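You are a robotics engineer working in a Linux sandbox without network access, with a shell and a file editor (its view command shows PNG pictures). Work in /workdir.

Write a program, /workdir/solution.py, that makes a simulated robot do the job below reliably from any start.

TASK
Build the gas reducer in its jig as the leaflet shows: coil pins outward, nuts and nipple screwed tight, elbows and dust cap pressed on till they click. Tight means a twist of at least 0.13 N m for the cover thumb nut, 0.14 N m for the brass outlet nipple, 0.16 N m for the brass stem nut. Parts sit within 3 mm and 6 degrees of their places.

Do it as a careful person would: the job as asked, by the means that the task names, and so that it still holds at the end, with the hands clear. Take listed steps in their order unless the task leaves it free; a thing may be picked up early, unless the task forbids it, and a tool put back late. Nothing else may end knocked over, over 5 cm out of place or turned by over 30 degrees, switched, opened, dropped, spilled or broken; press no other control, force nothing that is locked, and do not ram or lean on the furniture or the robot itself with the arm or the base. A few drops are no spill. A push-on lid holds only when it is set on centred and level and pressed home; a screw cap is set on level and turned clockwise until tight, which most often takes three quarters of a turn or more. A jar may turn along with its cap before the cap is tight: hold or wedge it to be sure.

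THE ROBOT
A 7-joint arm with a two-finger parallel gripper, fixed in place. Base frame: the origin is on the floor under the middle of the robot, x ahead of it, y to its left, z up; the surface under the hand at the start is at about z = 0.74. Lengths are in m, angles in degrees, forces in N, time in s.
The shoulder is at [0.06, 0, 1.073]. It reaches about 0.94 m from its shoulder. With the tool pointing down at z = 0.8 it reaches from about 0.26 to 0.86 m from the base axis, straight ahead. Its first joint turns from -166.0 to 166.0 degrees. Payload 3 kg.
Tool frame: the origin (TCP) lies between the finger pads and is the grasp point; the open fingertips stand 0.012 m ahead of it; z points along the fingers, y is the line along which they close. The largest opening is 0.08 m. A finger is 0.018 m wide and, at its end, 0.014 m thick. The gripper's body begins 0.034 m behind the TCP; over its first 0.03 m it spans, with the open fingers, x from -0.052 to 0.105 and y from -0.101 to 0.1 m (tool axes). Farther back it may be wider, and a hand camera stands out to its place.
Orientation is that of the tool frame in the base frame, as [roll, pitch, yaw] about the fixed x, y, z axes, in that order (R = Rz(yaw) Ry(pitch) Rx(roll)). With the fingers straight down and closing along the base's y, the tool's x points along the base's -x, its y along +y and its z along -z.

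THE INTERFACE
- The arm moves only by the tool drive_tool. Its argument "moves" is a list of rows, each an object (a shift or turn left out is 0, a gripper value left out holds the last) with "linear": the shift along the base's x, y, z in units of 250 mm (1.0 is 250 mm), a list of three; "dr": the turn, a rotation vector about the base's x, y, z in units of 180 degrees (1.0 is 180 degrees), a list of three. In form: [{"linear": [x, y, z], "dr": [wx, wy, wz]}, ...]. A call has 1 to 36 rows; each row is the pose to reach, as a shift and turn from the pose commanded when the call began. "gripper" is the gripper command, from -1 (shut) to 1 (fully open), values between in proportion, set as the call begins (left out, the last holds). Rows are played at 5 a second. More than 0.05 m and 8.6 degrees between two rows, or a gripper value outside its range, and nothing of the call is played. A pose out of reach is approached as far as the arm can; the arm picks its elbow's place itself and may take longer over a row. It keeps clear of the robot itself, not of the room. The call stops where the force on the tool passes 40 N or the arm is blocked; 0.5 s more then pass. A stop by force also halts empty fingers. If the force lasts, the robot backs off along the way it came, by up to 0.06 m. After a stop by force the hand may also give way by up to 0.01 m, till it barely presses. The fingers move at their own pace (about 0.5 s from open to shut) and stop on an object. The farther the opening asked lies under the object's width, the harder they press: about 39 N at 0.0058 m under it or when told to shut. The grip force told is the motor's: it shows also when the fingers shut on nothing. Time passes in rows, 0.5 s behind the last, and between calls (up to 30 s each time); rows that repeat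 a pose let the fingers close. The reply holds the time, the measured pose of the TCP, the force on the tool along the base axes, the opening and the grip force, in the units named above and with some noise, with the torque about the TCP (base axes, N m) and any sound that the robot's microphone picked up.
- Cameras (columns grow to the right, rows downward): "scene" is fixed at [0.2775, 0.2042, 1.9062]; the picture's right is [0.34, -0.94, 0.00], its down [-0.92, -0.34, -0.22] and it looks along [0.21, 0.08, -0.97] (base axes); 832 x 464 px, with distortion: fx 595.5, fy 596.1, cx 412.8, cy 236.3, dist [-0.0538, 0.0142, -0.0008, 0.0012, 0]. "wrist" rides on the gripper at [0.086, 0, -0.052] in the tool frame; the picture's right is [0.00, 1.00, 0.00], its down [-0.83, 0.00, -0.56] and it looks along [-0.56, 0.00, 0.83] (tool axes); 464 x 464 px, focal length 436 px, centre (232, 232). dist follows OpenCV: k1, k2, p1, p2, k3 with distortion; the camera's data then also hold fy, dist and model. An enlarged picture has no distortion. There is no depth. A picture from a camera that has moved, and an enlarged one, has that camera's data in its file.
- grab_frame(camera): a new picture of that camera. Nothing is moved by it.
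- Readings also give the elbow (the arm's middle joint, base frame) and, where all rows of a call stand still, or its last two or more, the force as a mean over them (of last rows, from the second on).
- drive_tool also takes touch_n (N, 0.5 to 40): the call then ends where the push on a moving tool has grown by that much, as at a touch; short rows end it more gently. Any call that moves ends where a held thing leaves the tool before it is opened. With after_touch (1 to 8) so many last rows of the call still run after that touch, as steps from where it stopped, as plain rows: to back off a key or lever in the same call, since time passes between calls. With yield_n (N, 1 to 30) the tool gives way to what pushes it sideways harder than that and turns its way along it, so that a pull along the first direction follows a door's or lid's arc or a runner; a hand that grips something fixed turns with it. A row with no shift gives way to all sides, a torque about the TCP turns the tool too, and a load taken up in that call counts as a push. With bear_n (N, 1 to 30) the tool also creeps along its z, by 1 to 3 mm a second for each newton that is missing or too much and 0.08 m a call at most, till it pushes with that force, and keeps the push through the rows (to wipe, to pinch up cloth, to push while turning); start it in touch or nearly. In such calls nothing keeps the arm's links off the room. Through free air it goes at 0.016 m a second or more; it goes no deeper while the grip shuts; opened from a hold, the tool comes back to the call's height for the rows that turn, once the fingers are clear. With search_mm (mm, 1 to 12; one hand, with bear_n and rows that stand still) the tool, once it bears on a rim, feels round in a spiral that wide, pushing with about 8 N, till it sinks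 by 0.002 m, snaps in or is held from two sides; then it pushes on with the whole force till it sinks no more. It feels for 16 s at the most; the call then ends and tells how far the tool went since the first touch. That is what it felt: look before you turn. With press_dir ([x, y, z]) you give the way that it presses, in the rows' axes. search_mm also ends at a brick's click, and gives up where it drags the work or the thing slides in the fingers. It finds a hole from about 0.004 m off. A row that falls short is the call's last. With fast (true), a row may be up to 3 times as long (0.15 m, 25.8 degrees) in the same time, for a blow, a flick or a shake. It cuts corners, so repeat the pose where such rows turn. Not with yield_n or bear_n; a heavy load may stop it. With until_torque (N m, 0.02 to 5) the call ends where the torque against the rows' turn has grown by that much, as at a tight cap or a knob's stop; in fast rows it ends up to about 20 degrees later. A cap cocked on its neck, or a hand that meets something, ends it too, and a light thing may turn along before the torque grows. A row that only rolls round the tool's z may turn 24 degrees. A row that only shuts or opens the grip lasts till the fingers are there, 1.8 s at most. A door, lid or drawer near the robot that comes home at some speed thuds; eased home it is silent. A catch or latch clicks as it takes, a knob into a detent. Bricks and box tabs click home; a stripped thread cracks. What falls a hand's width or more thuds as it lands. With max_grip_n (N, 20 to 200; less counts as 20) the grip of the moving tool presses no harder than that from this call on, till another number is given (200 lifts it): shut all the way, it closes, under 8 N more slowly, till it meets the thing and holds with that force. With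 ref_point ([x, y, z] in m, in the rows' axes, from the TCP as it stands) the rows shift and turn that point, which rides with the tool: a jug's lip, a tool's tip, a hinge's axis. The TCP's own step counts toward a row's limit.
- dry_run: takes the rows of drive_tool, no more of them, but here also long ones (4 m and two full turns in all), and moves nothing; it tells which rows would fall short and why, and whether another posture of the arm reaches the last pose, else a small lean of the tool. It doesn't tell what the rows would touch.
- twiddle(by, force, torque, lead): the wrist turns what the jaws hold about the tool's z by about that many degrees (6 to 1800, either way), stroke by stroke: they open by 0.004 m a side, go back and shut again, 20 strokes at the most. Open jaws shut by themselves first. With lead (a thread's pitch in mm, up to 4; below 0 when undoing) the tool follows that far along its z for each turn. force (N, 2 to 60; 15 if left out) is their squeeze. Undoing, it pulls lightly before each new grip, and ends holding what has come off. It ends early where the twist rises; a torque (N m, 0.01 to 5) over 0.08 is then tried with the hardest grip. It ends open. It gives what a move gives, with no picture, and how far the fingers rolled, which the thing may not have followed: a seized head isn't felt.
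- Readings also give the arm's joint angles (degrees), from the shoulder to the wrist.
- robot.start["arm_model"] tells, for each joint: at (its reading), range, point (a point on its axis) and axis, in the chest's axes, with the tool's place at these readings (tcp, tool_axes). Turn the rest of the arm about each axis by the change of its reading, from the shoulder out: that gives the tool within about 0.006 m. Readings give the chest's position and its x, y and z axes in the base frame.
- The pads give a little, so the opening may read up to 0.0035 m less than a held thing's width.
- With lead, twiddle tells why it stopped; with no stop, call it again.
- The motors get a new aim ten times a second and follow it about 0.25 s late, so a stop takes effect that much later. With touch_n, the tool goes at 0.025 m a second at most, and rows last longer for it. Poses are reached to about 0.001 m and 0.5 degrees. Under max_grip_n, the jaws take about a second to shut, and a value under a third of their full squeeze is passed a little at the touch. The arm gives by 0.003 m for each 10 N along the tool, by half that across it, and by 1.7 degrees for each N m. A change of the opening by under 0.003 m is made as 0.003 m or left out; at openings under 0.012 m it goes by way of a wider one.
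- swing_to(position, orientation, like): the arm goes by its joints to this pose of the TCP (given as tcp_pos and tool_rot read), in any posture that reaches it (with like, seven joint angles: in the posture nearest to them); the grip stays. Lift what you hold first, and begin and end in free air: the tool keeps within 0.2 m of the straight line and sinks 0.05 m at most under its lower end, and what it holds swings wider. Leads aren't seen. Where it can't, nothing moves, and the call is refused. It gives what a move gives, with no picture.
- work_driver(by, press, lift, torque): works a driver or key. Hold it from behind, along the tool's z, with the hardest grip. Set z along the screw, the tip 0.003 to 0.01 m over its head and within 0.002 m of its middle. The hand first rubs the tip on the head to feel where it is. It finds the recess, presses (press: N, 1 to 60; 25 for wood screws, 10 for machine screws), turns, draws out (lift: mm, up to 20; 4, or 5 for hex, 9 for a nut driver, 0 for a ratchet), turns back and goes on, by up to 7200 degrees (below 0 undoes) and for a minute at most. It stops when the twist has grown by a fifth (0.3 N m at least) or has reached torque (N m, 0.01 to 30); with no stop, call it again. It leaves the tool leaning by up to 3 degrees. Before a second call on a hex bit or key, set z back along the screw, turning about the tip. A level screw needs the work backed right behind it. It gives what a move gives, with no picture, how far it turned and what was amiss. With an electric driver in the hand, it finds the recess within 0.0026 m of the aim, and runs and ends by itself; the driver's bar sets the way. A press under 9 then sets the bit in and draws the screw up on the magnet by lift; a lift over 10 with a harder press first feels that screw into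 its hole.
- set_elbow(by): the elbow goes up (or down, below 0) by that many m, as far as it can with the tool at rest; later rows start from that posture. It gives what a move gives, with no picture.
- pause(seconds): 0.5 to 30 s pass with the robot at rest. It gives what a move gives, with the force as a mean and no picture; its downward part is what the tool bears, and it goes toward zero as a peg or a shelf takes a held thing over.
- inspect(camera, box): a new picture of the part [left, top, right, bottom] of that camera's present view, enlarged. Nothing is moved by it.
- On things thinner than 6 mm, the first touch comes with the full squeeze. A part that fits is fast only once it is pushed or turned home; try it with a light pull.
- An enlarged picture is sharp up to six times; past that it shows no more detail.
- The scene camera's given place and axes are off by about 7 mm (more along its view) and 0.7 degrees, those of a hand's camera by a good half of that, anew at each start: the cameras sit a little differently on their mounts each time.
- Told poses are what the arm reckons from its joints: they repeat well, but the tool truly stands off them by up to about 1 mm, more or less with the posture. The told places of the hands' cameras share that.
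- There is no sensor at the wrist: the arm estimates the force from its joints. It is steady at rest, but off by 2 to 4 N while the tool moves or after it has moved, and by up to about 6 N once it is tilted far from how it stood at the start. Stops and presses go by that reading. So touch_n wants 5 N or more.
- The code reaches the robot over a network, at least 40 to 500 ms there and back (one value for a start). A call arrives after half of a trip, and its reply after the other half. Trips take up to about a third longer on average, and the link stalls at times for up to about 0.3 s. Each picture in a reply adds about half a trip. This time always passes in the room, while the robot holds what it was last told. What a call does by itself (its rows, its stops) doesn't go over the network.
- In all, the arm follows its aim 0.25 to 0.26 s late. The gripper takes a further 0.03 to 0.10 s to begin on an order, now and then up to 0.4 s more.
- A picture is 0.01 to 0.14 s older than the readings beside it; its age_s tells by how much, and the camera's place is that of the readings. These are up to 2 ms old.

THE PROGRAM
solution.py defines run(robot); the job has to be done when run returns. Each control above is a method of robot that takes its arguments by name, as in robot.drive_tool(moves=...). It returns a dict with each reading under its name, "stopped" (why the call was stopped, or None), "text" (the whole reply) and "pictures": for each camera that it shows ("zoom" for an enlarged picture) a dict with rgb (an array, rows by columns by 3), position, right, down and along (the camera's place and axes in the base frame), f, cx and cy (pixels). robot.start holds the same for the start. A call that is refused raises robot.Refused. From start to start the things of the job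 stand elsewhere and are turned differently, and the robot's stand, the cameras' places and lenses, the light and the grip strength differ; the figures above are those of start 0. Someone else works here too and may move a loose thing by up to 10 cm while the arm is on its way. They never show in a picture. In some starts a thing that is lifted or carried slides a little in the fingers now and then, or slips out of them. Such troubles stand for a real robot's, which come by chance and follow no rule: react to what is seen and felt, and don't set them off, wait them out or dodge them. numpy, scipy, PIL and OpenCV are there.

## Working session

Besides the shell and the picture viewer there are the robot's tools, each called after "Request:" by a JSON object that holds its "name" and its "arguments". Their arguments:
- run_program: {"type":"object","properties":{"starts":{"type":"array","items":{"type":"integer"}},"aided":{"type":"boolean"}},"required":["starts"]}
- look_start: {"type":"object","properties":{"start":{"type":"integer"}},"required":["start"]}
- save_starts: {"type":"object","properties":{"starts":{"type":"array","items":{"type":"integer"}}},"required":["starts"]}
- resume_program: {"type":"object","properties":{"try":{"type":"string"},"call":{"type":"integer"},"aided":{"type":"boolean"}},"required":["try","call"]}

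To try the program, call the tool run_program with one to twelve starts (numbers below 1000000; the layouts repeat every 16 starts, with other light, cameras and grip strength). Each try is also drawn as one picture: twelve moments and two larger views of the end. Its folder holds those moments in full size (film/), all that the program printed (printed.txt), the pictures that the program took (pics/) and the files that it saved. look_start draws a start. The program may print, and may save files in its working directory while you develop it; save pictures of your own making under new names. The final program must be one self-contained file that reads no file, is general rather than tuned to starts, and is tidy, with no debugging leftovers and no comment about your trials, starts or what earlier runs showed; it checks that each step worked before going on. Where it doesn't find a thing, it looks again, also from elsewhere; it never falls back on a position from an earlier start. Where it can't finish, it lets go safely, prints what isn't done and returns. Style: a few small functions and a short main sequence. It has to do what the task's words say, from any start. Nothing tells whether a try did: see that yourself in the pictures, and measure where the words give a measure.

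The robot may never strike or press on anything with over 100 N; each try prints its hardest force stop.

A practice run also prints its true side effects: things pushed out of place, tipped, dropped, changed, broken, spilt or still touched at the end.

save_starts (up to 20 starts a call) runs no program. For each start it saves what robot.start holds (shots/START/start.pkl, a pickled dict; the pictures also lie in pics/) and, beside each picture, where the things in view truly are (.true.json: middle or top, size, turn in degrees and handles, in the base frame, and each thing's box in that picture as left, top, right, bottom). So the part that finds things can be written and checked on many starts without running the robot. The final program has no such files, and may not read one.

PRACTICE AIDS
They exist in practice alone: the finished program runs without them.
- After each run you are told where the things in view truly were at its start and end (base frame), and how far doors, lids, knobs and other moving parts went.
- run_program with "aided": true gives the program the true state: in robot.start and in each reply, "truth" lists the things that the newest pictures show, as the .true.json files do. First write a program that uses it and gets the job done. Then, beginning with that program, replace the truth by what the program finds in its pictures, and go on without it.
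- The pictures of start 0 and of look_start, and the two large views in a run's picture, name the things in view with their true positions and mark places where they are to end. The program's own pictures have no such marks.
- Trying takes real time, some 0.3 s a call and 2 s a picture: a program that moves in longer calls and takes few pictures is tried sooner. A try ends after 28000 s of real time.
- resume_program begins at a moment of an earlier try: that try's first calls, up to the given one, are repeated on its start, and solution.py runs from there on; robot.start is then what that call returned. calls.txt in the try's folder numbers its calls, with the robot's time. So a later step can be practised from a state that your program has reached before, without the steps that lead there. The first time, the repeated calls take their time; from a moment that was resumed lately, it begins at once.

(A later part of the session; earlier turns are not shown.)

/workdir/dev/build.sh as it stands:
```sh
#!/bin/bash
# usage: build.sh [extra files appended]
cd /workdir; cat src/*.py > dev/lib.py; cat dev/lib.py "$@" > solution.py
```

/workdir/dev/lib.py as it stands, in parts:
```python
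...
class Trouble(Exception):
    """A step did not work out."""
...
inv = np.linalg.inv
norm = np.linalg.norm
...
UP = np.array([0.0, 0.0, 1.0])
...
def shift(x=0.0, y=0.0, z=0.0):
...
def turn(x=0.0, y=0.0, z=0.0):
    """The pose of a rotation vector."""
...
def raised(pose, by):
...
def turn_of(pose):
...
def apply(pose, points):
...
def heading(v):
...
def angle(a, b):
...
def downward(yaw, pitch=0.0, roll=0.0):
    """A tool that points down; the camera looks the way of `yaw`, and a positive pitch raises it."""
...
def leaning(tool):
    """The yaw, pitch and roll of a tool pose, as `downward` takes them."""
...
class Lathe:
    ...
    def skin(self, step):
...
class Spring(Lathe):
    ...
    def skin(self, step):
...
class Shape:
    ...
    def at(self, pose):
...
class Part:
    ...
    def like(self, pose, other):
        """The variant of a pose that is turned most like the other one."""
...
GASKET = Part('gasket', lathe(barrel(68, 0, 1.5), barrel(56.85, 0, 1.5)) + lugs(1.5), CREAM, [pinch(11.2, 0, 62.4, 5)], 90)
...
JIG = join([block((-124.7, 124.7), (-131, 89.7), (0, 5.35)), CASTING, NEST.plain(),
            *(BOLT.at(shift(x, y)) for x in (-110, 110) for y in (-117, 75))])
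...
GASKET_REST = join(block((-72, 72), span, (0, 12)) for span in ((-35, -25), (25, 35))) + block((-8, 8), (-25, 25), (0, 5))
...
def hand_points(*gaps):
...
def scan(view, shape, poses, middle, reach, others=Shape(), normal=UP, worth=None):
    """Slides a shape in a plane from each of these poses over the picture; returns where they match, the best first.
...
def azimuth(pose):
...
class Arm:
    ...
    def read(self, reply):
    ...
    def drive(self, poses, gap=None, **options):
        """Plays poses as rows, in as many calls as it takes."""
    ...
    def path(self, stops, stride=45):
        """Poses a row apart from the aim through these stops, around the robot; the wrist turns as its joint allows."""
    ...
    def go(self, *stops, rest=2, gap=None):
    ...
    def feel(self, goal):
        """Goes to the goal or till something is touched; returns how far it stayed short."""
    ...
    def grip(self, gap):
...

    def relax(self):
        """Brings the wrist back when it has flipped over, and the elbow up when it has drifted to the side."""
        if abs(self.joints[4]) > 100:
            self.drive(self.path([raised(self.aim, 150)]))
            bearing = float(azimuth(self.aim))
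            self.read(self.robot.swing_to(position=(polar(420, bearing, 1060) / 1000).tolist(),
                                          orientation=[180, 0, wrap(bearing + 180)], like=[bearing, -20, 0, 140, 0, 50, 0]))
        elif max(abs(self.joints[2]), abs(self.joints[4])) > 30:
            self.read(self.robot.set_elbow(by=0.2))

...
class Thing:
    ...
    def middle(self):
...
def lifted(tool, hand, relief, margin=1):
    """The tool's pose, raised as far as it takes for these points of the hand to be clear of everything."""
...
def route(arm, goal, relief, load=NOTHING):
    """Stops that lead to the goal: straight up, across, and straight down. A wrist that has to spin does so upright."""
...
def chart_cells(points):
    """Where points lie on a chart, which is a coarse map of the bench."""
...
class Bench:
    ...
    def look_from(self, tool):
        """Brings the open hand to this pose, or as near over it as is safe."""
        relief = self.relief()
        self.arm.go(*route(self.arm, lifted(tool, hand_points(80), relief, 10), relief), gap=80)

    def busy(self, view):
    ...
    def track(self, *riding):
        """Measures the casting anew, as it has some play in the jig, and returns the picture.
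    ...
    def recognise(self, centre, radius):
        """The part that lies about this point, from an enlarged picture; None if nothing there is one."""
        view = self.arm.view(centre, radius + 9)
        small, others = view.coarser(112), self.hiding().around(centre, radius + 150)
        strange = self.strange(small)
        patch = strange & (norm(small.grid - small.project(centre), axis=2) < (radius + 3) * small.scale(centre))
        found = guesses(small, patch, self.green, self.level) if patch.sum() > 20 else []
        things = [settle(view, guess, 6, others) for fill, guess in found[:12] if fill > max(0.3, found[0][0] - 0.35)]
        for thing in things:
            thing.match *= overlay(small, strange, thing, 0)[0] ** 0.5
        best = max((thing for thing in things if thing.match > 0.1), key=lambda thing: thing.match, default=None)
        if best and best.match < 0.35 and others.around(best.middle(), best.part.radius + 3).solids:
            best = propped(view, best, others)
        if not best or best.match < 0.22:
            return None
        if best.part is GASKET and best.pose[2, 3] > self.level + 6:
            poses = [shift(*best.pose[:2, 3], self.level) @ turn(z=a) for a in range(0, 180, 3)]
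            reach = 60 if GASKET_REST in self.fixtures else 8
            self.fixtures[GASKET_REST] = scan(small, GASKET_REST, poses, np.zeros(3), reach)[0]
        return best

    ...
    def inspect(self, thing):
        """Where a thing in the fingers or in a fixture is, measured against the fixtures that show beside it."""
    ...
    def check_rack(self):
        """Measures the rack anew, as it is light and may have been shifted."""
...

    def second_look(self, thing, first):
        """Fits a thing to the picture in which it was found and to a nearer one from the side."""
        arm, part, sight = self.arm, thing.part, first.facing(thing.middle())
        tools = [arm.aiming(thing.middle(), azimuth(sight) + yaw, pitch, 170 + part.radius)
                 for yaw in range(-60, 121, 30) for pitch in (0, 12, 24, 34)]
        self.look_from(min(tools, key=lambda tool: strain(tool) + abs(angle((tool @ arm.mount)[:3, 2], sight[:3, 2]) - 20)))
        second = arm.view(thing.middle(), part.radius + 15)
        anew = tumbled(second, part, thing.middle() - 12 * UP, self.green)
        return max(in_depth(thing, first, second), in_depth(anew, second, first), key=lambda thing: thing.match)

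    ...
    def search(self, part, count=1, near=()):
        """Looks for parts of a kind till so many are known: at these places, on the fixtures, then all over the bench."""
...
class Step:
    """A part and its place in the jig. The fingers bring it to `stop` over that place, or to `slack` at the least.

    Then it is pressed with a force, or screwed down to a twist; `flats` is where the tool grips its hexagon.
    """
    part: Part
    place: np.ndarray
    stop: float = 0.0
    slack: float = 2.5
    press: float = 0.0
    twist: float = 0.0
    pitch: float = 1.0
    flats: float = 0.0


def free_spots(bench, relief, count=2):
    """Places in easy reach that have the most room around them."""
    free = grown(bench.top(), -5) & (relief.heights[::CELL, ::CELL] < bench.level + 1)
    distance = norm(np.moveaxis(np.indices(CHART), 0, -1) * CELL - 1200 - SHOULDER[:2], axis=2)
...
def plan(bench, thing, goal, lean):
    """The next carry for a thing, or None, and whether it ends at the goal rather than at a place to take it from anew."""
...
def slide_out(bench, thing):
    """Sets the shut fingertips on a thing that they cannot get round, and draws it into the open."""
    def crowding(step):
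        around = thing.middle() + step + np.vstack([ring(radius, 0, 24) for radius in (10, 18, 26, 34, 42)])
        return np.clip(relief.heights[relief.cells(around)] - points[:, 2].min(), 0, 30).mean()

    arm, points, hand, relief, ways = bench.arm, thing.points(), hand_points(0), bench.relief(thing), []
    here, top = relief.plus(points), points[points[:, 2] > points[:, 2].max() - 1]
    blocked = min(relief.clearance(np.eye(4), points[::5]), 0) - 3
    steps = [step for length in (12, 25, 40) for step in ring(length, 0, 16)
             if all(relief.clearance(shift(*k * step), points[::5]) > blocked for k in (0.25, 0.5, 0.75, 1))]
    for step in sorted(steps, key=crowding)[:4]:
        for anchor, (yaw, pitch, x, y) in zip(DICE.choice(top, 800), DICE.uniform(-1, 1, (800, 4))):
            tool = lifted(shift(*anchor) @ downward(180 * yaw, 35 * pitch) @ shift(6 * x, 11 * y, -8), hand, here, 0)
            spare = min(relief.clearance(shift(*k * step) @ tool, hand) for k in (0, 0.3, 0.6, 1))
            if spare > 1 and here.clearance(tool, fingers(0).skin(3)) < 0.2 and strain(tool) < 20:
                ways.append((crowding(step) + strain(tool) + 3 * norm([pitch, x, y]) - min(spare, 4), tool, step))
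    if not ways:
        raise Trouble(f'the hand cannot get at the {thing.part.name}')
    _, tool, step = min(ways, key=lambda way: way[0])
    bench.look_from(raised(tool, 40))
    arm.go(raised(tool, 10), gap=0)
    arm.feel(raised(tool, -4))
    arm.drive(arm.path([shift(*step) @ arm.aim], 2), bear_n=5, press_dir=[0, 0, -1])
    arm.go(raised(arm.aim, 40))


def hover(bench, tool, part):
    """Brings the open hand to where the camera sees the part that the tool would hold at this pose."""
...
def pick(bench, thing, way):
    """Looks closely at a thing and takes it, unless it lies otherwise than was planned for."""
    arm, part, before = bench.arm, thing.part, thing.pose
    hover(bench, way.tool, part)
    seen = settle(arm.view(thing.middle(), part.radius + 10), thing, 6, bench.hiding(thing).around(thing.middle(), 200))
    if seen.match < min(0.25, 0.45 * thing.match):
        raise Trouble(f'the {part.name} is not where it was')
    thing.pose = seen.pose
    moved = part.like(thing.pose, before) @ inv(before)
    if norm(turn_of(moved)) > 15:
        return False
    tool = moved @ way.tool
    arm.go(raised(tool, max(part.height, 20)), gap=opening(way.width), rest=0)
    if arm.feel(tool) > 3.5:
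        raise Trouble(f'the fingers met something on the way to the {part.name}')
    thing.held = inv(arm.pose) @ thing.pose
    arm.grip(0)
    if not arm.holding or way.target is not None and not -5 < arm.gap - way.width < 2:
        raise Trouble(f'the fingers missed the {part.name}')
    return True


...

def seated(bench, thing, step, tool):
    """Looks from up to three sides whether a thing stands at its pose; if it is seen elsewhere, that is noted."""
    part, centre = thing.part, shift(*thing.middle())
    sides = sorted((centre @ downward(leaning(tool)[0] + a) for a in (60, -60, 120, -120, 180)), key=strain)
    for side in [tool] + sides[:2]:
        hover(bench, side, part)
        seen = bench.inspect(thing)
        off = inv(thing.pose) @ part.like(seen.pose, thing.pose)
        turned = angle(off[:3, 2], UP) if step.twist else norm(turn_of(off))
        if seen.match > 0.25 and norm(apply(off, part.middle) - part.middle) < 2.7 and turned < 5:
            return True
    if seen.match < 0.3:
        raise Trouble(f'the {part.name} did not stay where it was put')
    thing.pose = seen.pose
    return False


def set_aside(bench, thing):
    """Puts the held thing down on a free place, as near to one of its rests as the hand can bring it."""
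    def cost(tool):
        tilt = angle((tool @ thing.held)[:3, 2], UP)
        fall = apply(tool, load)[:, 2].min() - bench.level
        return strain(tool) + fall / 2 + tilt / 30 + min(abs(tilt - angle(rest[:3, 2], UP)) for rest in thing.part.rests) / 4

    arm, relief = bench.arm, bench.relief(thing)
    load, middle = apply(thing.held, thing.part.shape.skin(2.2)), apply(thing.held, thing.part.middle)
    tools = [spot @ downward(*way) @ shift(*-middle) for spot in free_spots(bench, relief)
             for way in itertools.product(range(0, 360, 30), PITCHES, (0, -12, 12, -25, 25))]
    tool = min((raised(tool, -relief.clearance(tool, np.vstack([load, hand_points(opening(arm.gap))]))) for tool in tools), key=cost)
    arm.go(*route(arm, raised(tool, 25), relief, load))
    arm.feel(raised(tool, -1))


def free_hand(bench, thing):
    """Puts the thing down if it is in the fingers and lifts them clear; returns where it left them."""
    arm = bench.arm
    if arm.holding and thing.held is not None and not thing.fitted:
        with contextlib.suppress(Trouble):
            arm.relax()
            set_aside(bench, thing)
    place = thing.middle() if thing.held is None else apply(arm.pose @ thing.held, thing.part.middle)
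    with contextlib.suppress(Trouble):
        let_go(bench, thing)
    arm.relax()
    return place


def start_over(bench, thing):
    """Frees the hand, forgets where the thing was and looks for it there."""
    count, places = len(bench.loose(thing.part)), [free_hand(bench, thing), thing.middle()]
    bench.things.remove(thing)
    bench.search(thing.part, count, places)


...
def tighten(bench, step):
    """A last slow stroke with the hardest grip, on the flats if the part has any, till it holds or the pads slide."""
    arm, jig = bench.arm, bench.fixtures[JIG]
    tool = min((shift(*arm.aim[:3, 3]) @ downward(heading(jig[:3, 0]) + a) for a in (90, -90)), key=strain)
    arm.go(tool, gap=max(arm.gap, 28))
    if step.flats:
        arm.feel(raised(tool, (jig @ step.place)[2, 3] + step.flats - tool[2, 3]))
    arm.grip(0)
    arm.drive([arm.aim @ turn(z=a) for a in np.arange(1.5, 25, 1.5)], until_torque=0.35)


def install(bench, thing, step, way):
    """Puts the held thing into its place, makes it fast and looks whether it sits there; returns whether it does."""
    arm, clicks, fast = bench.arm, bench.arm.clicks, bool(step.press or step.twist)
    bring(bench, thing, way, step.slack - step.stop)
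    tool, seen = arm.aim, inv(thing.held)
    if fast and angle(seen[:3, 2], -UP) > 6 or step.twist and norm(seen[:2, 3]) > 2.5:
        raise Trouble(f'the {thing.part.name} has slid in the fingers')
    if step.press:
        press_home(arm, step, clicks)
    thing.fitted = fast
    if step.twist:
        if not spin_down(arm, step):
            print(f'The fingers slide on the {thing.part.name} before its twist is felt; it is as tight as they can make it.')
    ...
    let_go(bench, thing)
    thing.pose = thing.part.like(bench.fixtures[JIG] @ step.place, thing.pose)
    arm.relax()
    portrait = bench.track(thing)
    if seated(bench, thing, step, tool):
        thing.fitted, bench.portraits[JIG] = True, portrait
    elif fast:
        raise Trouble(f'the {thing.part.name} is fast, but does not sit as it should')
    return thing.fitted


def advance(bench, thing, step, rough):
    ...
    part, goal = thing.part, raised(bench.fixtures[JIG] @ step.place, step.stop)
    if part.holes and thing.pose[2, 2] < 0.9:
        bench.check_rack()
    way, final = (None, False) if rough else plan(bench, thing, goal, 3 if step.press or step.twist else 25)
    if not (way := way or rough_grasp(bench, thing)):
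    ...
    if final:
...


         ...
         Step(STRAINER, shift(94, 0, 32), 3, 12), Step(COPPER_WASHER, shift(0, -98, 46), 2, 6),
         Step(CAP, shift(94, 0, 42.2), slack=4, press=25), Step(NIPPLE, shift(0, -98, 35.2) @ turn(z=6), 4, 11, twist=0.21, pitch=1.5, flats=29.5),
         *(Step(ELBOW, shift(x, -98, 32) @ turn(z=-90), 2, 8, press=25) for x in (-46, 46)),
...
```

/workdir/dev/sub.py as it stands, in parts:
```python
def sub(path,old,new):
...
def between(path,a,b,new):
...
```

```bash
cd /workdir && python dev/sheet.py /tmp/s.png 4 400 runs/023_start51/m046.jpg runs/023_start55/m053.jpg runs/023_start60/m06[1-3].jpg runs/023_start60/m07[7-9].jpg; grep -A70 "DROP gasket" runs/023_start57/log.txt | cut -c1-200 | grep -v "changes \[\]" | grep -v "rec m.*None" | head -50
```

```text
DROP gasket at [296. 424. 867.] in jig [-89. -92. 127.]
Trying again, since injected slip.
    #251 set_e {'by': 0.2} t 598.1 [295.8 423.3 881.5] F [0.3, -0.8, -0.7] gap 79.8 0.1 j [ 23  10  37 140 -12  32 -64] out of reach, approached as far as the arm can: row 1
 rec m56 [314. 501.] 67 ('lever', 0.22, 'tilt', 11) 12.7
 rec m57 [341. 541.] 26 ('thumb nut', 0.26, 'tilt', 31) 5.6
 rec m60 [270. 465.] 10 ('strainer', 0.27, 'tilt', 11) 1.3
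   m62 changes [(291, 118), (427, 0), (179, 259)]
   m63 tumbled [304. 502. 758.] -> [337. 474. 780.] tilt 31 match 0.66 cpu 20.9
   m64 tumbled [169. 481. 744.] -> [204. 468. 820.] tilt 68 match 0.36 cpu 10.9
   m65 tumbled [422. 531. 850.] -> [362. 445. 919.] tilt 50 match 0.12 cpu 20.9
   m66 changes [(271, 0), (198, 169)]
   m67 tumbled [119. 479. 850.] -> [168. 490. 910.] tilt 54 match 0.14 cpu 15.2
   m68 tumbled [180. 566. 850.] -> [132. 507. 877.] tilt 85 match 0.32 cpu 23.2
   m70 changes [(463, 245), (334, 463), (210, 242)]
   m71 tumbled [308. 452. 850.] -> [336. 460. 846.] tilt 44 match 0.24 cpu 14.5
   m72 tumbled [383. 551. 850.] -> [366. 466. 878.] tilt 68 match 0.14 cpu 12.6
   m73 tumbled [427. 439. 792.] -> [348. 471. 800.] tilt 31 match 0.21 cpu 26.0
   m74 tumbled [309. 521. 740.] -> [338. 473. 780.] tilt 31 match 0.68 cpu 26.0
   m75 tumbled [338. 473. 768.] -> [338. 473. 780.] tilt 30 match 0.66 cpu 27.4
   m76 second look [338. 473. 780.] tilt 30 match 0.66
   m77 d [ 0.03 -0.28 -0.  ] [ 0.   -0.    0.02] match 0.36
== plan gasket False t 946.4 # 289 at [338. 473. 780.] tilt 30 NO WAY
== rough [44. -1. -0.] w 12 e 6.6 cpu 7
   m78 look d [0.  0.8 0. ] match 0.58
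    #294 drive {'touch_n': 8} t 988.8 [373.2 433.6 811.9] F [-1.5, 1.6, -1.0] gap 18.5 0.0 j [ 26  27  26 130 -26  27  28] 
    #295 drive {'gripper': -1.0} t 990.8 [373.5 433.1 812.3] F [-0.6, -0.8, 0.1] gap 8.8 44.0 j [ 26  27  26 130 -27  26  29] 
    #297 drive {} t 1000.4 [718.9  66.5 850.2] F [-0.8, -0.5, 5.1] gap 1.4 43.9 j [-15  51  24  77  -4  75 -54] stopped in row 4: the force on the tool passed its limit at 48 N (the readings are from 
 rec m79 [716.  64.] 87 ('gasket', 0.42, 'tilt', 15) 3.9
== plan gasket True t 1008.3 # 304 at [713.  66. 757.] tilt 15 tool [153.   0.   2.] -> [424. 424. 802.] [135. -15.  -0.] w 11.2 e 2.8 cpu 0.2
   m81 look d [ 3.7 -1.3 -0. ] match 0.23
    #309 drive {'touch_n': 8} t 1032.9 [744.5 120.2 764.9] F [0.6, 1.0, 0.3] gap 17.8 0.2 j [ -10   55   25   87  -30   47 -126] 
    #310 drive {'gripper': -1.0} t 1034.6 [744.2 120.7 764.7] F [1.0, 1.4, -0.1] gap 0.0 33.5 j [ -10   54   24   87  -31   47 -125] 
Trying again, since the fingers missed the gasket.
    #313 set_e {'by': 0.2} t 1039.0 [743.9 120.6 779.2] F [-0.8, 0.4, -0.7] gap 19.9 0.1 j [  -7   52   21   88  -26   46 -128] out of reach, approached as far as the arm can: row 1
 rec m82 [709.  53.] 78 ('gasket', 0.76, 'tilt', 9) 4.2
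   m83 d [ 1.57 -0.39 -0.01] [ 0.   -0.   -0.65] match 0.4
== plan gasket True t 1057.1 # 320 at [713.  65. 753.] tilt 9 tool [63.  0. -8.] -> [425. 423. 802.] [44. -4.  0.] w 11.2 e 1.8 cpu 0.2
   m84 look d [0.2 1.1 0. ] match 0.67
    #325 drive {'touch_n': 8} t 1075.1 [767.7  39.2 768.5] F [-0.1, 0.5, -0.3] gap 17.8 0.1 j [ -2  50   6  92 -16  33 -48] 
    #326 drive {'gripper': -1.0} t 1076.7 [767.8  39.2 768.7] F [0.0, 0.6, -0.3] gap 10.5 44.3 j [ -2  50   6  92 -16  33 -48] 
    #327 drive {} t 1078.8 [750.   80.7 847.2] F [-1.4, 0.1, -0.4] gap 0.0 34.2 j [ -3  42  11  92 -11  47 -48] stopped in row 5: the held thing left the tool; the commanded pose is now the measured o
Trying again, since the part slipped out of the fingers.
 rec m85 [725.  56.] 75 ('gasket', 0.61, 'tilt', 0) 2.9
   m86 d [ 0.19  0.21 -0.  ] [ 0.   -0.    0.01] match 0.4
== rough [66.  2.  0.] w 13 e 10.9 cpu 4
   m87 look d [0.  0.2 0. ] match 0.77
    #339 drive {'touch_n': 8} t 1117.2 [688.6  78.4 753.2] F [-2.5, -0.3, 3.1] gap 18.9 0.0 j [ -2  44  10 104 -15  34 -49] 
    #340 drive {'gripper': -1.0} t 1118.9 [688.8  78.3 753.2] F [-0.2, -0.5, 2.9] gap 10.1 43.4 j [ -2  44  10 104 -15  34 -49] 
    #343 drive {'touch_n': 8} t 1132.8 [109.7 532.2 758.6] F [0.1, 2.1, -0.8] gap 0.0 34.5 j [ 62  34  20 127 -29  23  45] stopped in row 11: the held thing left the tool; the commanded pose is now th
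 rec m88 [154. 501.] 89 ('gasket', 0.73, 'tilt', 0) 5.4
```

View /tmp/s.png

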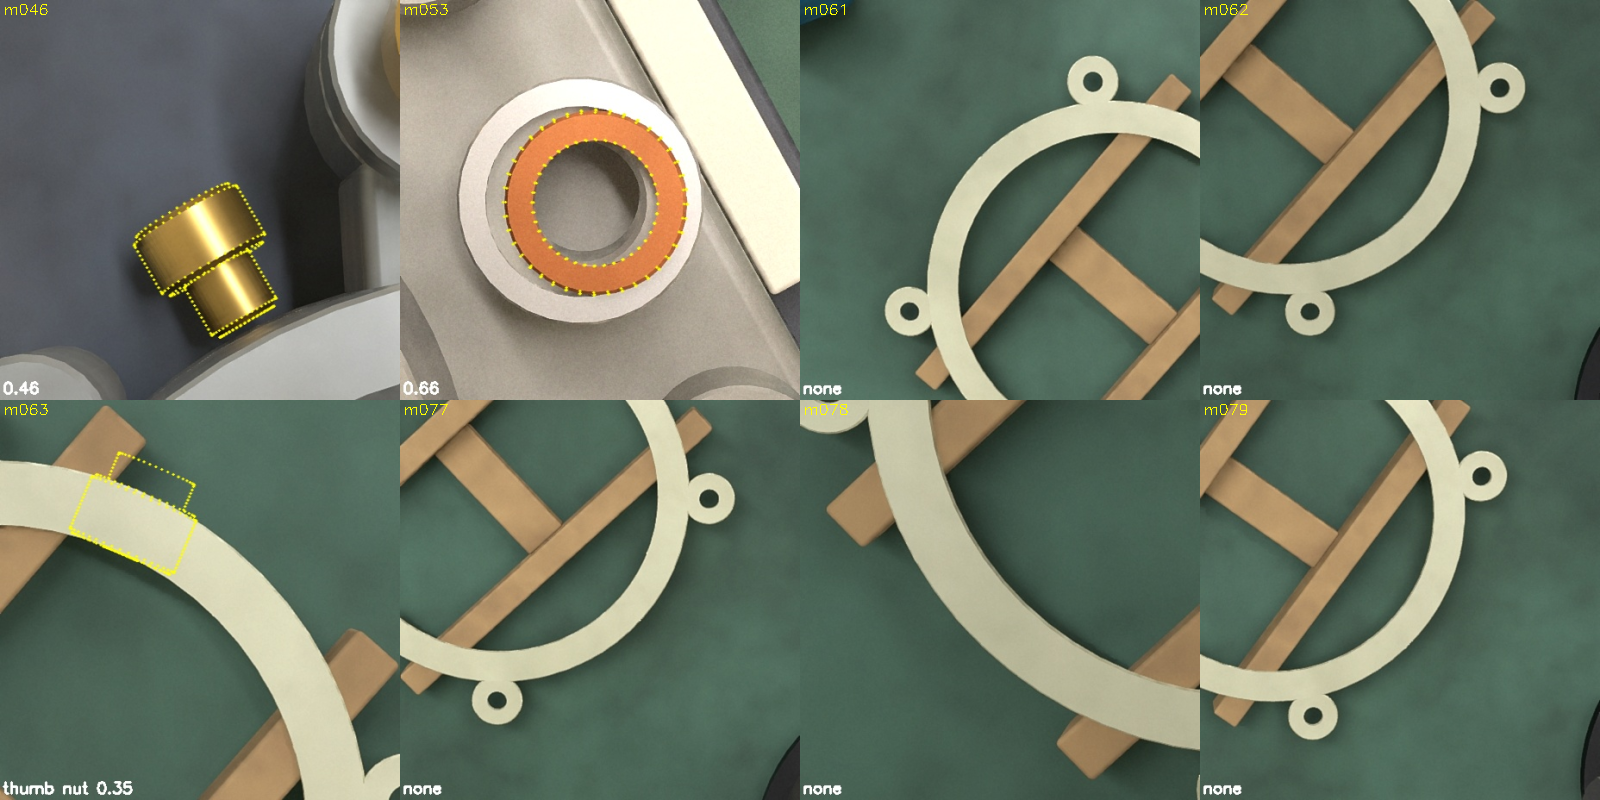

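```bash
cd /workdir && python - <<'E'
import glob,re
for f in sorted(glob.glob('runs/0[12]*_start*/log.txt')):
    L=open(f).read().split('\n'); part=None; t0=None;p0=None
    for i,l in enumerate(L):
        m=re.match(r'== plan (.*?) (True|False)',l)
        if m: part=m.group(1)+' '+m.group(2)[0]
        if l.startswith('== rough'): part+='r'
        m=re.search(r"'gripper': -1.0\} t ([\d.]+) \[(.*?)\]",l)
        if m: t0=float(m.group(1)); p0=[float(x) for x in m.group(2).split()]
        if 'left the tool' in l:
            m=re.search(r"#\d+ \w+ (\{.*?\}) t ([\d.]+) \[(.*?)\]",l); p=[float(x) for x in m.group(3).split()]
            print(f[5:-8],part,m.group(1),'dt %.1f'%(float(m.group(2))-t0),'dist %.0f dz %.0f'%(((p[0]-p0[0])**2+(p[1]-p0[1])**2)**.5,p[2]-p0[2]),re.search(r'row \d+',l).group(0))
E
```

```text
016_start5 nipple F {} dt 1.7 dist 1 dz 74 row 5Traceback (most recent call last):
  File "<stdin>", line 11, in <module>
AttributeError: 'NoneType' object has no attribute 'group'
```

```bash
cd /workdir && python - <<'E'
import glob,re
for f in sorted(glob.glob('runs/0[12]*_start*/log.txt')):
    L=open(f).read().split('\n'); part=None; t0=None;p0=None
    for i,l in enumerate(L):
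        m=re.match(r'== plan (.*?) (True|False)',l)
        if m: part=m.group(1)+' '+m.group(2)[0]
        if l.startswith('== rough'): part+='r'
        m=re.search(r"'gripper': -1.0\} t ([\d.]+) \[(.*?)\]",l)
        if m: t0=float(m.group(1)); p0=[float(x) for x in m.group(2).split()]
        if 'left the tool' in l and (m:=re.search(r"#\d+ \w+ (\{.*?\}) t ([\d.]+) \[(.*?)\]",l)):
            p=[float(x) for x in m.group(3).split()]
            print(f[5:-8],part,m.group(1),'dt %.1f'%(float(m.group(2))-t0),'dist %.0f dz %.0f'%(((p[0]-p0[0])**2+(p[1]-p0[1])**2)**.5,p[2]-p0[2]),re.search(r'row \d+',l).group(0))
E
```

```text
016_start5 nipple F {} dt 1.7 dist 1 dz 74 row 5
017_start1 thumb nut T {} dt 1.4 dist 30 dz 96 row 4
017_start1 nipple F {} dt 1.6 dist 1 dz 101 row 5
017_start7 thumb nut T {} dt 1.3 dist 1 dz 20 row 3
019_start1 elbow Fr {} dt 2.5 dist 22 dz 95 row 5
019_start1 elbow Fr {} dt 2.3 dist 1 dz 167 row 4
019_start5 elbow F {} dt 8.9 dist 235 dz 63 row 16
019_start5 elbow F {} dt 5.1 dist 94 dz 64 row 20
019_start8 elbow F {} dt 7.5 dist 638 dz 88 row 8
021_start19 elbow T {} dt 2.3 dist 209 dz 73 row 8
021_start21 cover T {} dt 2.6 dist 194 dz 120 row 9
021_start21 stem nut T {} dt 1.7 dist 14 dz 120 row 5
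021_start22 coil T {} dt 2.2 dist 144 dz 120 row 7
021_start22 coil T {} dt 1.5 dist 5 dz 113 row 4
021_start30 elbow F {} dt 1.8 dist 129 dz 52 row 6
021_start30 steel washer T {} dt 1.3 dist 1 dz 91 row 4
021_start30 stem nut T {} dt 1.5 dist 2 dz 28 row 4
021_start30 stem nut Fr {} dt 2.9 dist 308 dz 20 row 11
022_start30 nipple F {} dt 1.9 dist 1 dz 120 row 5
022_start33 coil T {} dt 1.7 dist 59 dz 100 row 6
022_start33 coil F {} dt 1.7 dist 0 dz 81 row 5
022_start39 lever Fr {} dt 2.2 dist 179 dz 53 row 8
022_start39 diaphragm T {} dt 2.3 dist 19 dz 119 row 7
023_start22 nipple F {} dt 2.0 dist 32 dz 53 row 4
023_start24 coil T {} dt 1.4 dist 1 dz 113 row 3
023_start24 stem nut T {} dt 1.4 dist 1 dz 112 row 3
023_start57 gasket T {} dt 2.1 dist 45 dz 78 row 5
023_start57 gasket Tr {'touch_n': 8} dt 13.9 dist 736 dz 5 row 11
```

```bash
cd /workdir && for s in 22 24 30; do grep -A8 "tighten from" runs/023_start$s/log.txt | grep -E "check|tightened|drive" | cut -c1-200 | tail -5; echo; done; grep -h -B3 "DONE nipple" runs/021_start*/log.txt | grep check | cut -c1-120
```

```text
    #210 drive {'touch_n': 8} t 697.8 [425.5 353.5 804.4] F [0.5, 1.0, -0.1] gap 28.3 0.3 j [ 56  23 -11 135  11  23  -8] 
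    #211 drive {'gripper': -1.0} t 699.1 [424.5 354.6 804.4] F [-2.6, 3.0, 1.3] gap 17.7 37.6 j [ 56  23 -11 135  11  23  -8] 
    #212 drive {'until_torque': 0.35} t 700.7 [424.4 354.6 804.4] F [-0.1, 1.6, 0.1] gap 17.7 36.7 j [ 57  23 -11 135  11  23  -4] stopped in row 4: the torque grew by the amount asked; the commanded 
  tightened yaw 40.8 torque [-0.07, -0.13, 0.07] grip 36.7 gap 17.7 stopped in row 4: the torque grew by the amount asked; the commanded pose is now the measured one
   m52 check d [ 0.2 -0.  -0.9] [-0.1  0.2  9.9] drift [ 0.2 -0.2  0.1] matches [0.42 0.33 0.52 0.51]

    #241 drive {'touch_n': 8} t 731.0 [461.1 249.1 804.5] F [-0.1, -0.6, 2.4] gap 28.3 0.0 j [ 38  19  -5 142   5  20 -17] 
    #242 drive {'gripper': -1.0} t 732.2 [461.1 249.1 804.5] F [-0.3, -0.5, 2.5] gap 17.8 35.1 j [ 38  19  -5 142   5  20 -17] 
    #243 drive {'until_torque': 0.35} t 734.1 [461.1 249.1 804.5] F [1.0, -0.6, 1.5] gap 17.8 35.0 j [ 39  19  -6 142   6  20 -12] stopped in row 5: the torque grew by the amount asked; the commanded 
  tightened yaw 39.9 torque [0.16, 0.15, 0.19] grip 35.0 gap 17.8 stopped in row 5: the torque grew by the amount asked; the commanded pose is now the measured one
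   m55 check d [ 0.2  0.  -0.9] [0.  0.3 9.7] drift [ 0.1  0.  -0. ] matches [0.49 0.33 0.5  0.48]

    #208 drive {'touch_n': 8} t 672.2 [424.4 213.1 803.6] F [-0.5, 3.3, 2.3] gap 28.3 0.0 j [ 39  14  -7 151   6  15 -19] stopped in row 7: TOUCH
    #209 drive {'gripper': -1.0} t 673.4 [424.4 213.1 803.6] F [-0.7, 3.5, 1.7] gap 17.8 27.1 j [ 39  14  -7 151   6  15 -19] 
    #210 drive {'until_torque': 0.35} t 677.1 [424.6 213.2 803.6] F [-0.6, 1.7, 0.3] gap 18.2 27.2 j [ 40  14  -8 151   7  15 -12] stopped in row 8: the torque grew by the amount asked; the commanded 
  tightened yaw 36.7 torque [-0.16, 0.05, 0.06] grip 27.2 gap 18.2 stopped in row 8: the torque grew by the amount asked; the commanded pose is now the measured one
   m48 check d [ 0.   0.  -0.8] [ 0.   0.2 12.2] drift [-0.4  0.1 -0.3] matches [0.53 0.36 0.56 0.26]

   m99 check d [-0.1 -0.1 -0.5] [-0.   0.2 10.1] drift [-0.2  0.  -0. ] matches [0.49 0.34 0.52 0.5 ]
   m91 check d [-0.3 -0.  -0.2] [-0.2  0.6  6.5] drift [0.2 0.3 0.1] matches [0.31 0.44 0.46 0.46]
   m88 check d [-0.  -0.1 -0.7] [0.3 0.5 9.9] drift [-0.4 -0.3 -0.3] matches [0.46 0.3  0.46 0.42]
   m106 check d [-0.1 -0.1 -0.5] [0.1 0.5 8.7] drift [-0.2 -1.  -0.2] matches [0.45 0.31 0.45 0.43]
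   m102 check d [ 0.1 -0.  -0.7] [-0.1  0.3  8.9] drift [ 0.3 -0.3  0.1] matches [0.4  0.4  0.53 0.5 ]
   m89 check d [-0.1 -0.  -0.4] [0.2 0.4 8.4] drift [-0.5 -0.6 -0.3] matches [0.46 0.32 0.43 0.45]
   m89 check d [-0.3 -0.1 -0.1] [0.  0.5 6.5] drift [-0.1  0.  -0. ] matches [0.36 0.28 0.33 0.35]
   m88 check d [-0.3  0.  -0.2] [-0.   0.5  5. ] drift [-0.1  0.3 -0.1] matches [0.53 0.47 0.48 0.49]
   m92 check d [-0.1 -0.1 -0.4] [0.2 0.5 9.1] drift [-0.3 -0.6 -0.2] matches [0.47 0.31 0.44 0.43]
   m91 check d [-0.3 -0.  -0.2] [0.  0.6 5.9] drift [-0.3 -0.6 -0.2] matches [0.49 0.48 0.48 0.5 ]
   m91 check d [-0.3  0.  -0.2] [0.  0.5 5.5] drift [-0.3  0.1 -0.2] matches [0.5  0.51 0.54 0.52]
   m85 check d [-0.2 -0.1 -0.4] [0.1 0.3 8.9] drift [-0.3  0.2 -0.2] matches [0.42 0.32 0.45 0.44]
```

```bash
cd /workdir && cat dev/tools.py dev/rec.py | head -70
```

```text
import sys,pickle; sys.path.insert(0,'/workdir/dev')
from lib import *
from sheet import sheet
def mosaic_view(path,n=4,corr=np.eye(4)):
    d=pickle.load(open(path,'rb')); t=d['tiles']; c=dict(t[n+1]); c['cx']=c['cy']=232*n
    c['rgb']=np.vstack([np.hstack([t[j*n+i]['rgb'] for i in range(n)]) for j in range(n)]); return View(c,corr)
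def overlay(view,shape,seen,s=1,gain=1.3,im=None,col=(0,255,255)):
    if im is None:
        im=np.clip(view.rgb[...,::-1]*gain,0,255).astype(np.uint8); im=cv2.resize(im,None,fx=s,fy=s,interpolation=cv2.INTER_CUBIC)
    p,t=view.visible(shape,seen)
    if len(p):
      for u in view.pixels(apply(seen,p)): cv2.circle(im,tuple(np.round(((u+.5)*s-.5)*8).astype(int)),9,col,-1,cv2.LINE_AA,3)
    return im
def dimfit(views,make,D,seen,spread,widths,free=None,sig=1.0,x0=None):
    """make(D)->shape (or list per view); seen(i,x)->pose in camera."""
    keys=[k for k in D if free is None or k in free]; D0=dict(D); n=len(spread)
    x=np.zeros(n+len(keys)); 
    if x0 is not None: x[:n]=x0
    prior=np.diag(1/np.square(list(spread)+[sig]*len(keys)))
    cur=lambda x:{**D0,**{k:D0[k]+x[n+j] for j,k in enumerate(keys)}}
    for width in widths:
        terms=[]; shapes=[make(cur(x+d)) for d in 1e-3*np.eye(len(x))[n:]]; shape=make(cur(x))
        for i,v in enumerate(views):
            S=seen(i,x[:n]); eye=inv(S)[:3,3]; P,T=shape.edges(eye)
            m=edge_marks(v,shape,S,2.5*width)
            if not m: continue
            pts,pix,nor,off,w,sc=m
            keep=v.shows(v.pixels(apply(S,P))); keep[keep]=~shape.hides(P[keep],eye)
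            mv=[v.pixels(apply(seen(i,x[:n]+d),pts))-pix for d in 1e-3*np.eye(n)]
            for sh in shapes:
                Q=sh.edges(eye)[0]
                mv.append(v.pixels(apply(S,Q[keep]))-pix if len(Q)==len(P) else 0*pix)
            terms.append((np.einsum('kni,ni->nk',mv,nor)/1e-3,off,w,max(.7,width*sc)))
        step=np.zeros(len(x))
        for _ in range(8):
            A,b,M=prior.copy(),-prior@x,[]
            for J,off,w,bl in terms:
                pull=w*np.exp(-.5*((off-(J@step)[:,None])/bl)**2); M.append(pull.max(1).mean())
                pull/=(pull.sum(1,keepdims=True)+.15)*(2*bl)**2
                A+=J.T@(J*pull.sum(1,keepdims=True)); b+=J.T@(pull*off).sum(1)
            step=np.linalg.solve(A,b)
        x=x+step
    print('match',np.round(M,2),'x',np.round(x[:n],2))
    sd=np.sqrt(np.diag(np.linalg.inv(A)))[n:]
    print(', '.join(f'{k}={v:.2f}'+('?' if k in keys and sd[keys.index(k)]>.1 else '') for k,v in cur(x).items()))
    return x[:n],cur(x)
class FakeArm:
    gap=80
def load_bench(S,arm=None):
    if arm is None:
        arm=Arm.__new__(Arm); arm.pose=arm.aim=S['pose']; arm.joints=S['joints']; arm.gap=80; arm.mount=S['mount']; arm.reaches=lambda s:True
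    arm.correction=S['corr']; b=Bench(arm); b.level,b.green,b.bare,b.clutter=S['level'],S['green'],S['bare'],S['clutter']
    b.fixtures={globals()[n]:p for n,p in S['fix'].items() if p is not None}
    b.things=[Thing(next(p for p in PARTS if p.name==n),*r) for n,*r in S['things']]
    return b
import json,glob,re
def run_pics(run):
    """call number -> picture dict"""
    calls=[int(l.split()[0]) for l in open(run+'/calls.txt') if 'inspect' in l or 'grab_frame' in l]
    files=sorted(f for f in glob.glob(run+'/pics/*.png') if not f.split('/')[-1].startswith('000_'))
    return dict(zip(calls,files))
def pic(f):
    d=json.load(open(f[:-4]+'.json')); d['rgb']=cv2.imread(f)[...,::-1].copy(); return d
def st(run,n): return pickle.load(open(f'{run}/state{n}.pkl','rb'))['state']
np.set_printoptions(precision=2,suppress=True,linewidth=200)
# replay recognitions offline: rec.py run_dir...
import sys,pickle,time; sys.path.insert(0,'/workdir/dev')
from tools import *
import lib
for path in sys.argv[1:]:
```

```bash
cd /workdir && cp -r src /tmp/src_023 && python - <<'E'
import sys; sys.path.insert(0,'dev')
from sub import *
sub('e','''    def relax(self):
        """Brings the wrist back when it has flipped over, and the elbow up when it has drifted to the side."""''','''    def relax(self, drift=30):
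        """Brings the wrist back when it has flipped over, and the elbow up when it has drifted that far to the side."""''')
sub('e','abs(self.joints[4])) > 30:','abs(self.joints[4])) > drift:')
sub('g','''        """Brings the open hand to this pose, or as near over it as is safe."""
        relief = self.relief()
        self.arm.go(*route(self.arm, lifted(tool, hand_points(80), relief, 10), relief), gap=80)
''','''        """Brings the open hand to this pose, or as near to it as is safe and in reach."""
        arm, relief = self.arm, self.relief()
        for drift in (55, 0):
            try:
                arm.relax(drift)
                return arm.go(*route(arm, lifted(tool, hand_points(80), relief, 10), relief), gap=80)
            except Trouble:
                if arm.stopped != 'out of reach':
                    raise
''')
sub('g','''            reach = 60 if GASKET_REST in self.fixtures else 8
            self.fixtures[GASKET_REST] = scan(small, GASKET_REST, poses, np.zeros(3), reach)[0]''','''            self.fixtures[GASKET_REST] = scan(small, GASKET_REST, poses, np.zeros(3), 60)[0]''')
sub('g','''    def second_look(self''','''    def forget(self, thing):
        """Forgets where a thing is; the gasket's rest goes with the gasket, as the two are made out together."""
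        self.things.remove(thing)
        if thing.part is GASKET and GASKET_REST in self.fixtures:
            self.clutter[chart_cells(GASKET_REST.at(self.fixtures.pop(GASKET_REST)).skin(1.2))] = True

    def second_look(self''')
sub('h','    bench.things.remove(thing)\n','    bench.forget(thing)\n')
sub('h','''    arm.go(raised(tool, 10), gap=0)
    arm.feel(raised(tool, -4))
    arm.drive(arm.path([shift(*step) @ arm.aim], 2), bear_n=5, press_dir=[0, 0, -1])''','''    arm.grip(0)
    arm.go(raised(tool, 10))
    arm.feel(raised(tool, -4))
    arm.drive([arm.aim] * 4 + arm.path([shift(*step) @ arm.aim], 2.6), bear_n=9, press_dir=[0, 0, -1])''')
between('h','def seated(','def set_aside(','''def misfit(bench, step, pose):
    """How far a part with this pose is from its place, as a share of what is allowed."""
    part, place = step.part, bench.fixtures[JIG] @ step.place
    off = inv(place) @ part.like(pose, place)
    turned = angle(off[:3, 2], UP) if step.twist else norm(turn_of(off))
    return max(norm(apply(off, part.middle) - part.middle) / 2.7, turned / 5)


def seated(bench, thing, step, tool):
    """Looks from the tool's side and two others whether a thing sits in its place; notes that, or where else it is."""
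    thing.pose = thing.part.like(bench.fixtures[JIG] @ step.place, thing.pose)
    portrait, centre = bench.track(thing), shift(*thing.middle())
    sides = sorted((centre @ downward(leaning(tool)[0] + a) for a in (60, -60, 120, -120, 180)), key=strain)
    for side in [tool] + sides[:2]:
        hover(bench, side, thing.part)
        seen = bench.inspect(thing)
        if seen.match > 0.25 and misfit(bench, step, seen.pose) < 1:
            thing.fitted, bench.portraits[JIG] = True, portrait
            return True
    if seen.match < 0.3 or thing.fitted:
        raise Trouble(f'the {thing.part.name} does not sit as it should')
    thing.pose = seen.pose
    return False


''')
sub('h','''    thing.pose = thing.part.like(bench.fixtures[JIG] @ step.place, thing.pose)
    arm.relax()
    portrait = bench.track(thing)
    if seated(bench, thing, step, tool):
        thing.fitted, bench.portraits[JIG] = True, portrait
    elif fast:
        raise Trouble(f'the {thing.part.name} is fast, but does not sit as it should')
    return thing.fitted
''','''    thing.pose = thing.part.like(bench.fixtures[JIG] @ step.place, thing.pose)
    arm.relax()
    return seated(bench, thing, step, tool)
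''')
sub('h','''    thing.pose = thing.part.like(bench.fixtures[JIG] @ step.place, thing.pose)
    arm.relax()
    return seated''','''    arm.relax()
    return seated''')
sub('h','''    if part.holes and thing.pose[2, 2] < 0.9:
        bench.check_rack()
    way, final = (None, False) if rough else plan(bench, thing, goal, 3 if step.press or step.twist else 25)''','''    if not step.fast and misfit(bench, step, thing.pose) < 2 and seated(bench, thing, step, goal @ inv(goal) @ shift(*thing.middle()) @ downward(azimuth(goal))):
        return True
    if part.holes and thing.pose[2, 2] < 0.9:
        bench.check_rack()
    way, final = (None, False) if rough else plan(bench, thing, goal, 3 if step.fast else 25)'''.replace('goal @ inv(goal) @ ',''))
sub('h','''    flats: float = 0.0
''','''    flats: float = 0.0

    @property
    def fast(self):
        return bool(self.press or self.twist)
''')
sub('h','arm, clicks, fast = bench.arm, bench.arm.clicks, bool(step.press or step.twist)','arm, clicks = bench.arm, bench.arm.clicks')
sub('h','    if fast and angle','    if step.fast and angle')
sub('h','thing.fitted = fast','thing.fitted = step.fast')
sub('h','''            start_over(bench, thing)
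            bench.track()''','''            if thing in bench.things:
                start_over(bench, thing)
            bench.track()''')
sub('h','turn(z=6), 4, 11','turn(z=11), 4, 11')
sub('h','''    tool = min((shift(*arm.aim[:3, 3]) @ downward(heading(jig[:3, 0]) + a) for a in (90, -90)), key=strain)''','''    tool = min((shift(*arm.aim[:3, 3]) @ downward(heading(jig[:3, 0]) + a) for a in (95, -85)), key=strain)''')
E
cat dev/sub.py; bash dev/build.sh; python dev/names.py; awk 'length>130 {print FILENAME": "$0}' src/*.py
```

```text
def sub(path,old,new):
    path='/workdir/src/'+[f for f in __import__('os').listdir('/workdir/src') if f.startswith(path)][0]
    s=open(path).read(); assert s.count(old)==1,(path,old,s.count(old)); open(path,'w').write(s.replace(old,new))
def between(path,a,b,new):
    path='/workdir/src/'+[f for f in __import__('os').listdir('/workdir/src') if f.startswith(path)][0]
    s=open(path).read(); i=s.index(a); j=s.index(b,i) if b else len(s); open(path,'w').write(s[:i]+new+s[j:])
undefined set()
attrs set()
unused ['run', '__add__', '__post_init__']
lines 1661 long 11
src/c_parts.py: ELBOW = Part('elbow', lathe(barrel(6.9, 0, 5, 0, 1.2) + barrel(6.9, 6.9, 14) + barrel(10.85, 14, 42, 2, 2)) + BARB.at(shift(z=31) @ ON_SIDE),
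src/c_parts.py:     (block((-61, 61), (-113, -63), (6, 31)) + block((-124, -60), (-22, 22), (6, 46)) + block((60, 80), (-12, 12), (6, 31))).plain()])
src/f_bench.py:     for pose, (rank, (width, point, line)), side in itertools.product(part.variants(thing.pose), enumerate(part.pinches), (1, -1)):
src/g_seeing.py:     poses = [frame @ shift(z=deeper) @ turn(x=tipped) @ inv(frame) @ thing.pose for deeper in (0, -4, 4, -8, 8) for tipped in (0, -8, 8)]
src/g_seeing.py:         known = view.cover(self.shapes().skin(1.2), 2.5 * scale + 1) | view.cover(LEAFLET.at(self.fixtures[LEAFLET]).skin(1.2), 10 * scale)
src/g_seeing.py:         drift, match = measure(view, fixed, np.eye(4), view.facing(middle), (1, 1, 0.05, 0.01, 0.01, 0.01), others + thing.shape())
src/h_work.py:     room = np.minimum(CELL * cv2.distanceTransform(np.uint8(free), cv2.DIST_L2, 3), 130) - np.maximum(abs(distance - 540) - 110, 0)
src/h_work.py:     for anchor, yaw, (pitch, roll, aside) in zip(DICE.choice(points, 9000), DICE.uniform(0, 360, 9000), DICE.normal(size=(9000, 3))):
src/h_work.py:     tool = min((raised(tool, -relief.clearance(tool, np.vstack([load, hand_points(opening(arm.gap))]))) for tool in tools), key=cost)
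src/h_work.py:     if not step.fast and misfit(bench, step, thing.pose) < 2 and seated(bench, thing, step, shift(*thing.middle()) @ downward(azimuth(goal))):
src/h_work.py:          Step(CAP, shift(94, 0, 42.2), slack=4, press=25), Step(NIPPLE, shift(0, -98, 35.2) @ turn(z=11), 4, 11, twist=0.21, pitch=1.5, flats=29.5),
```

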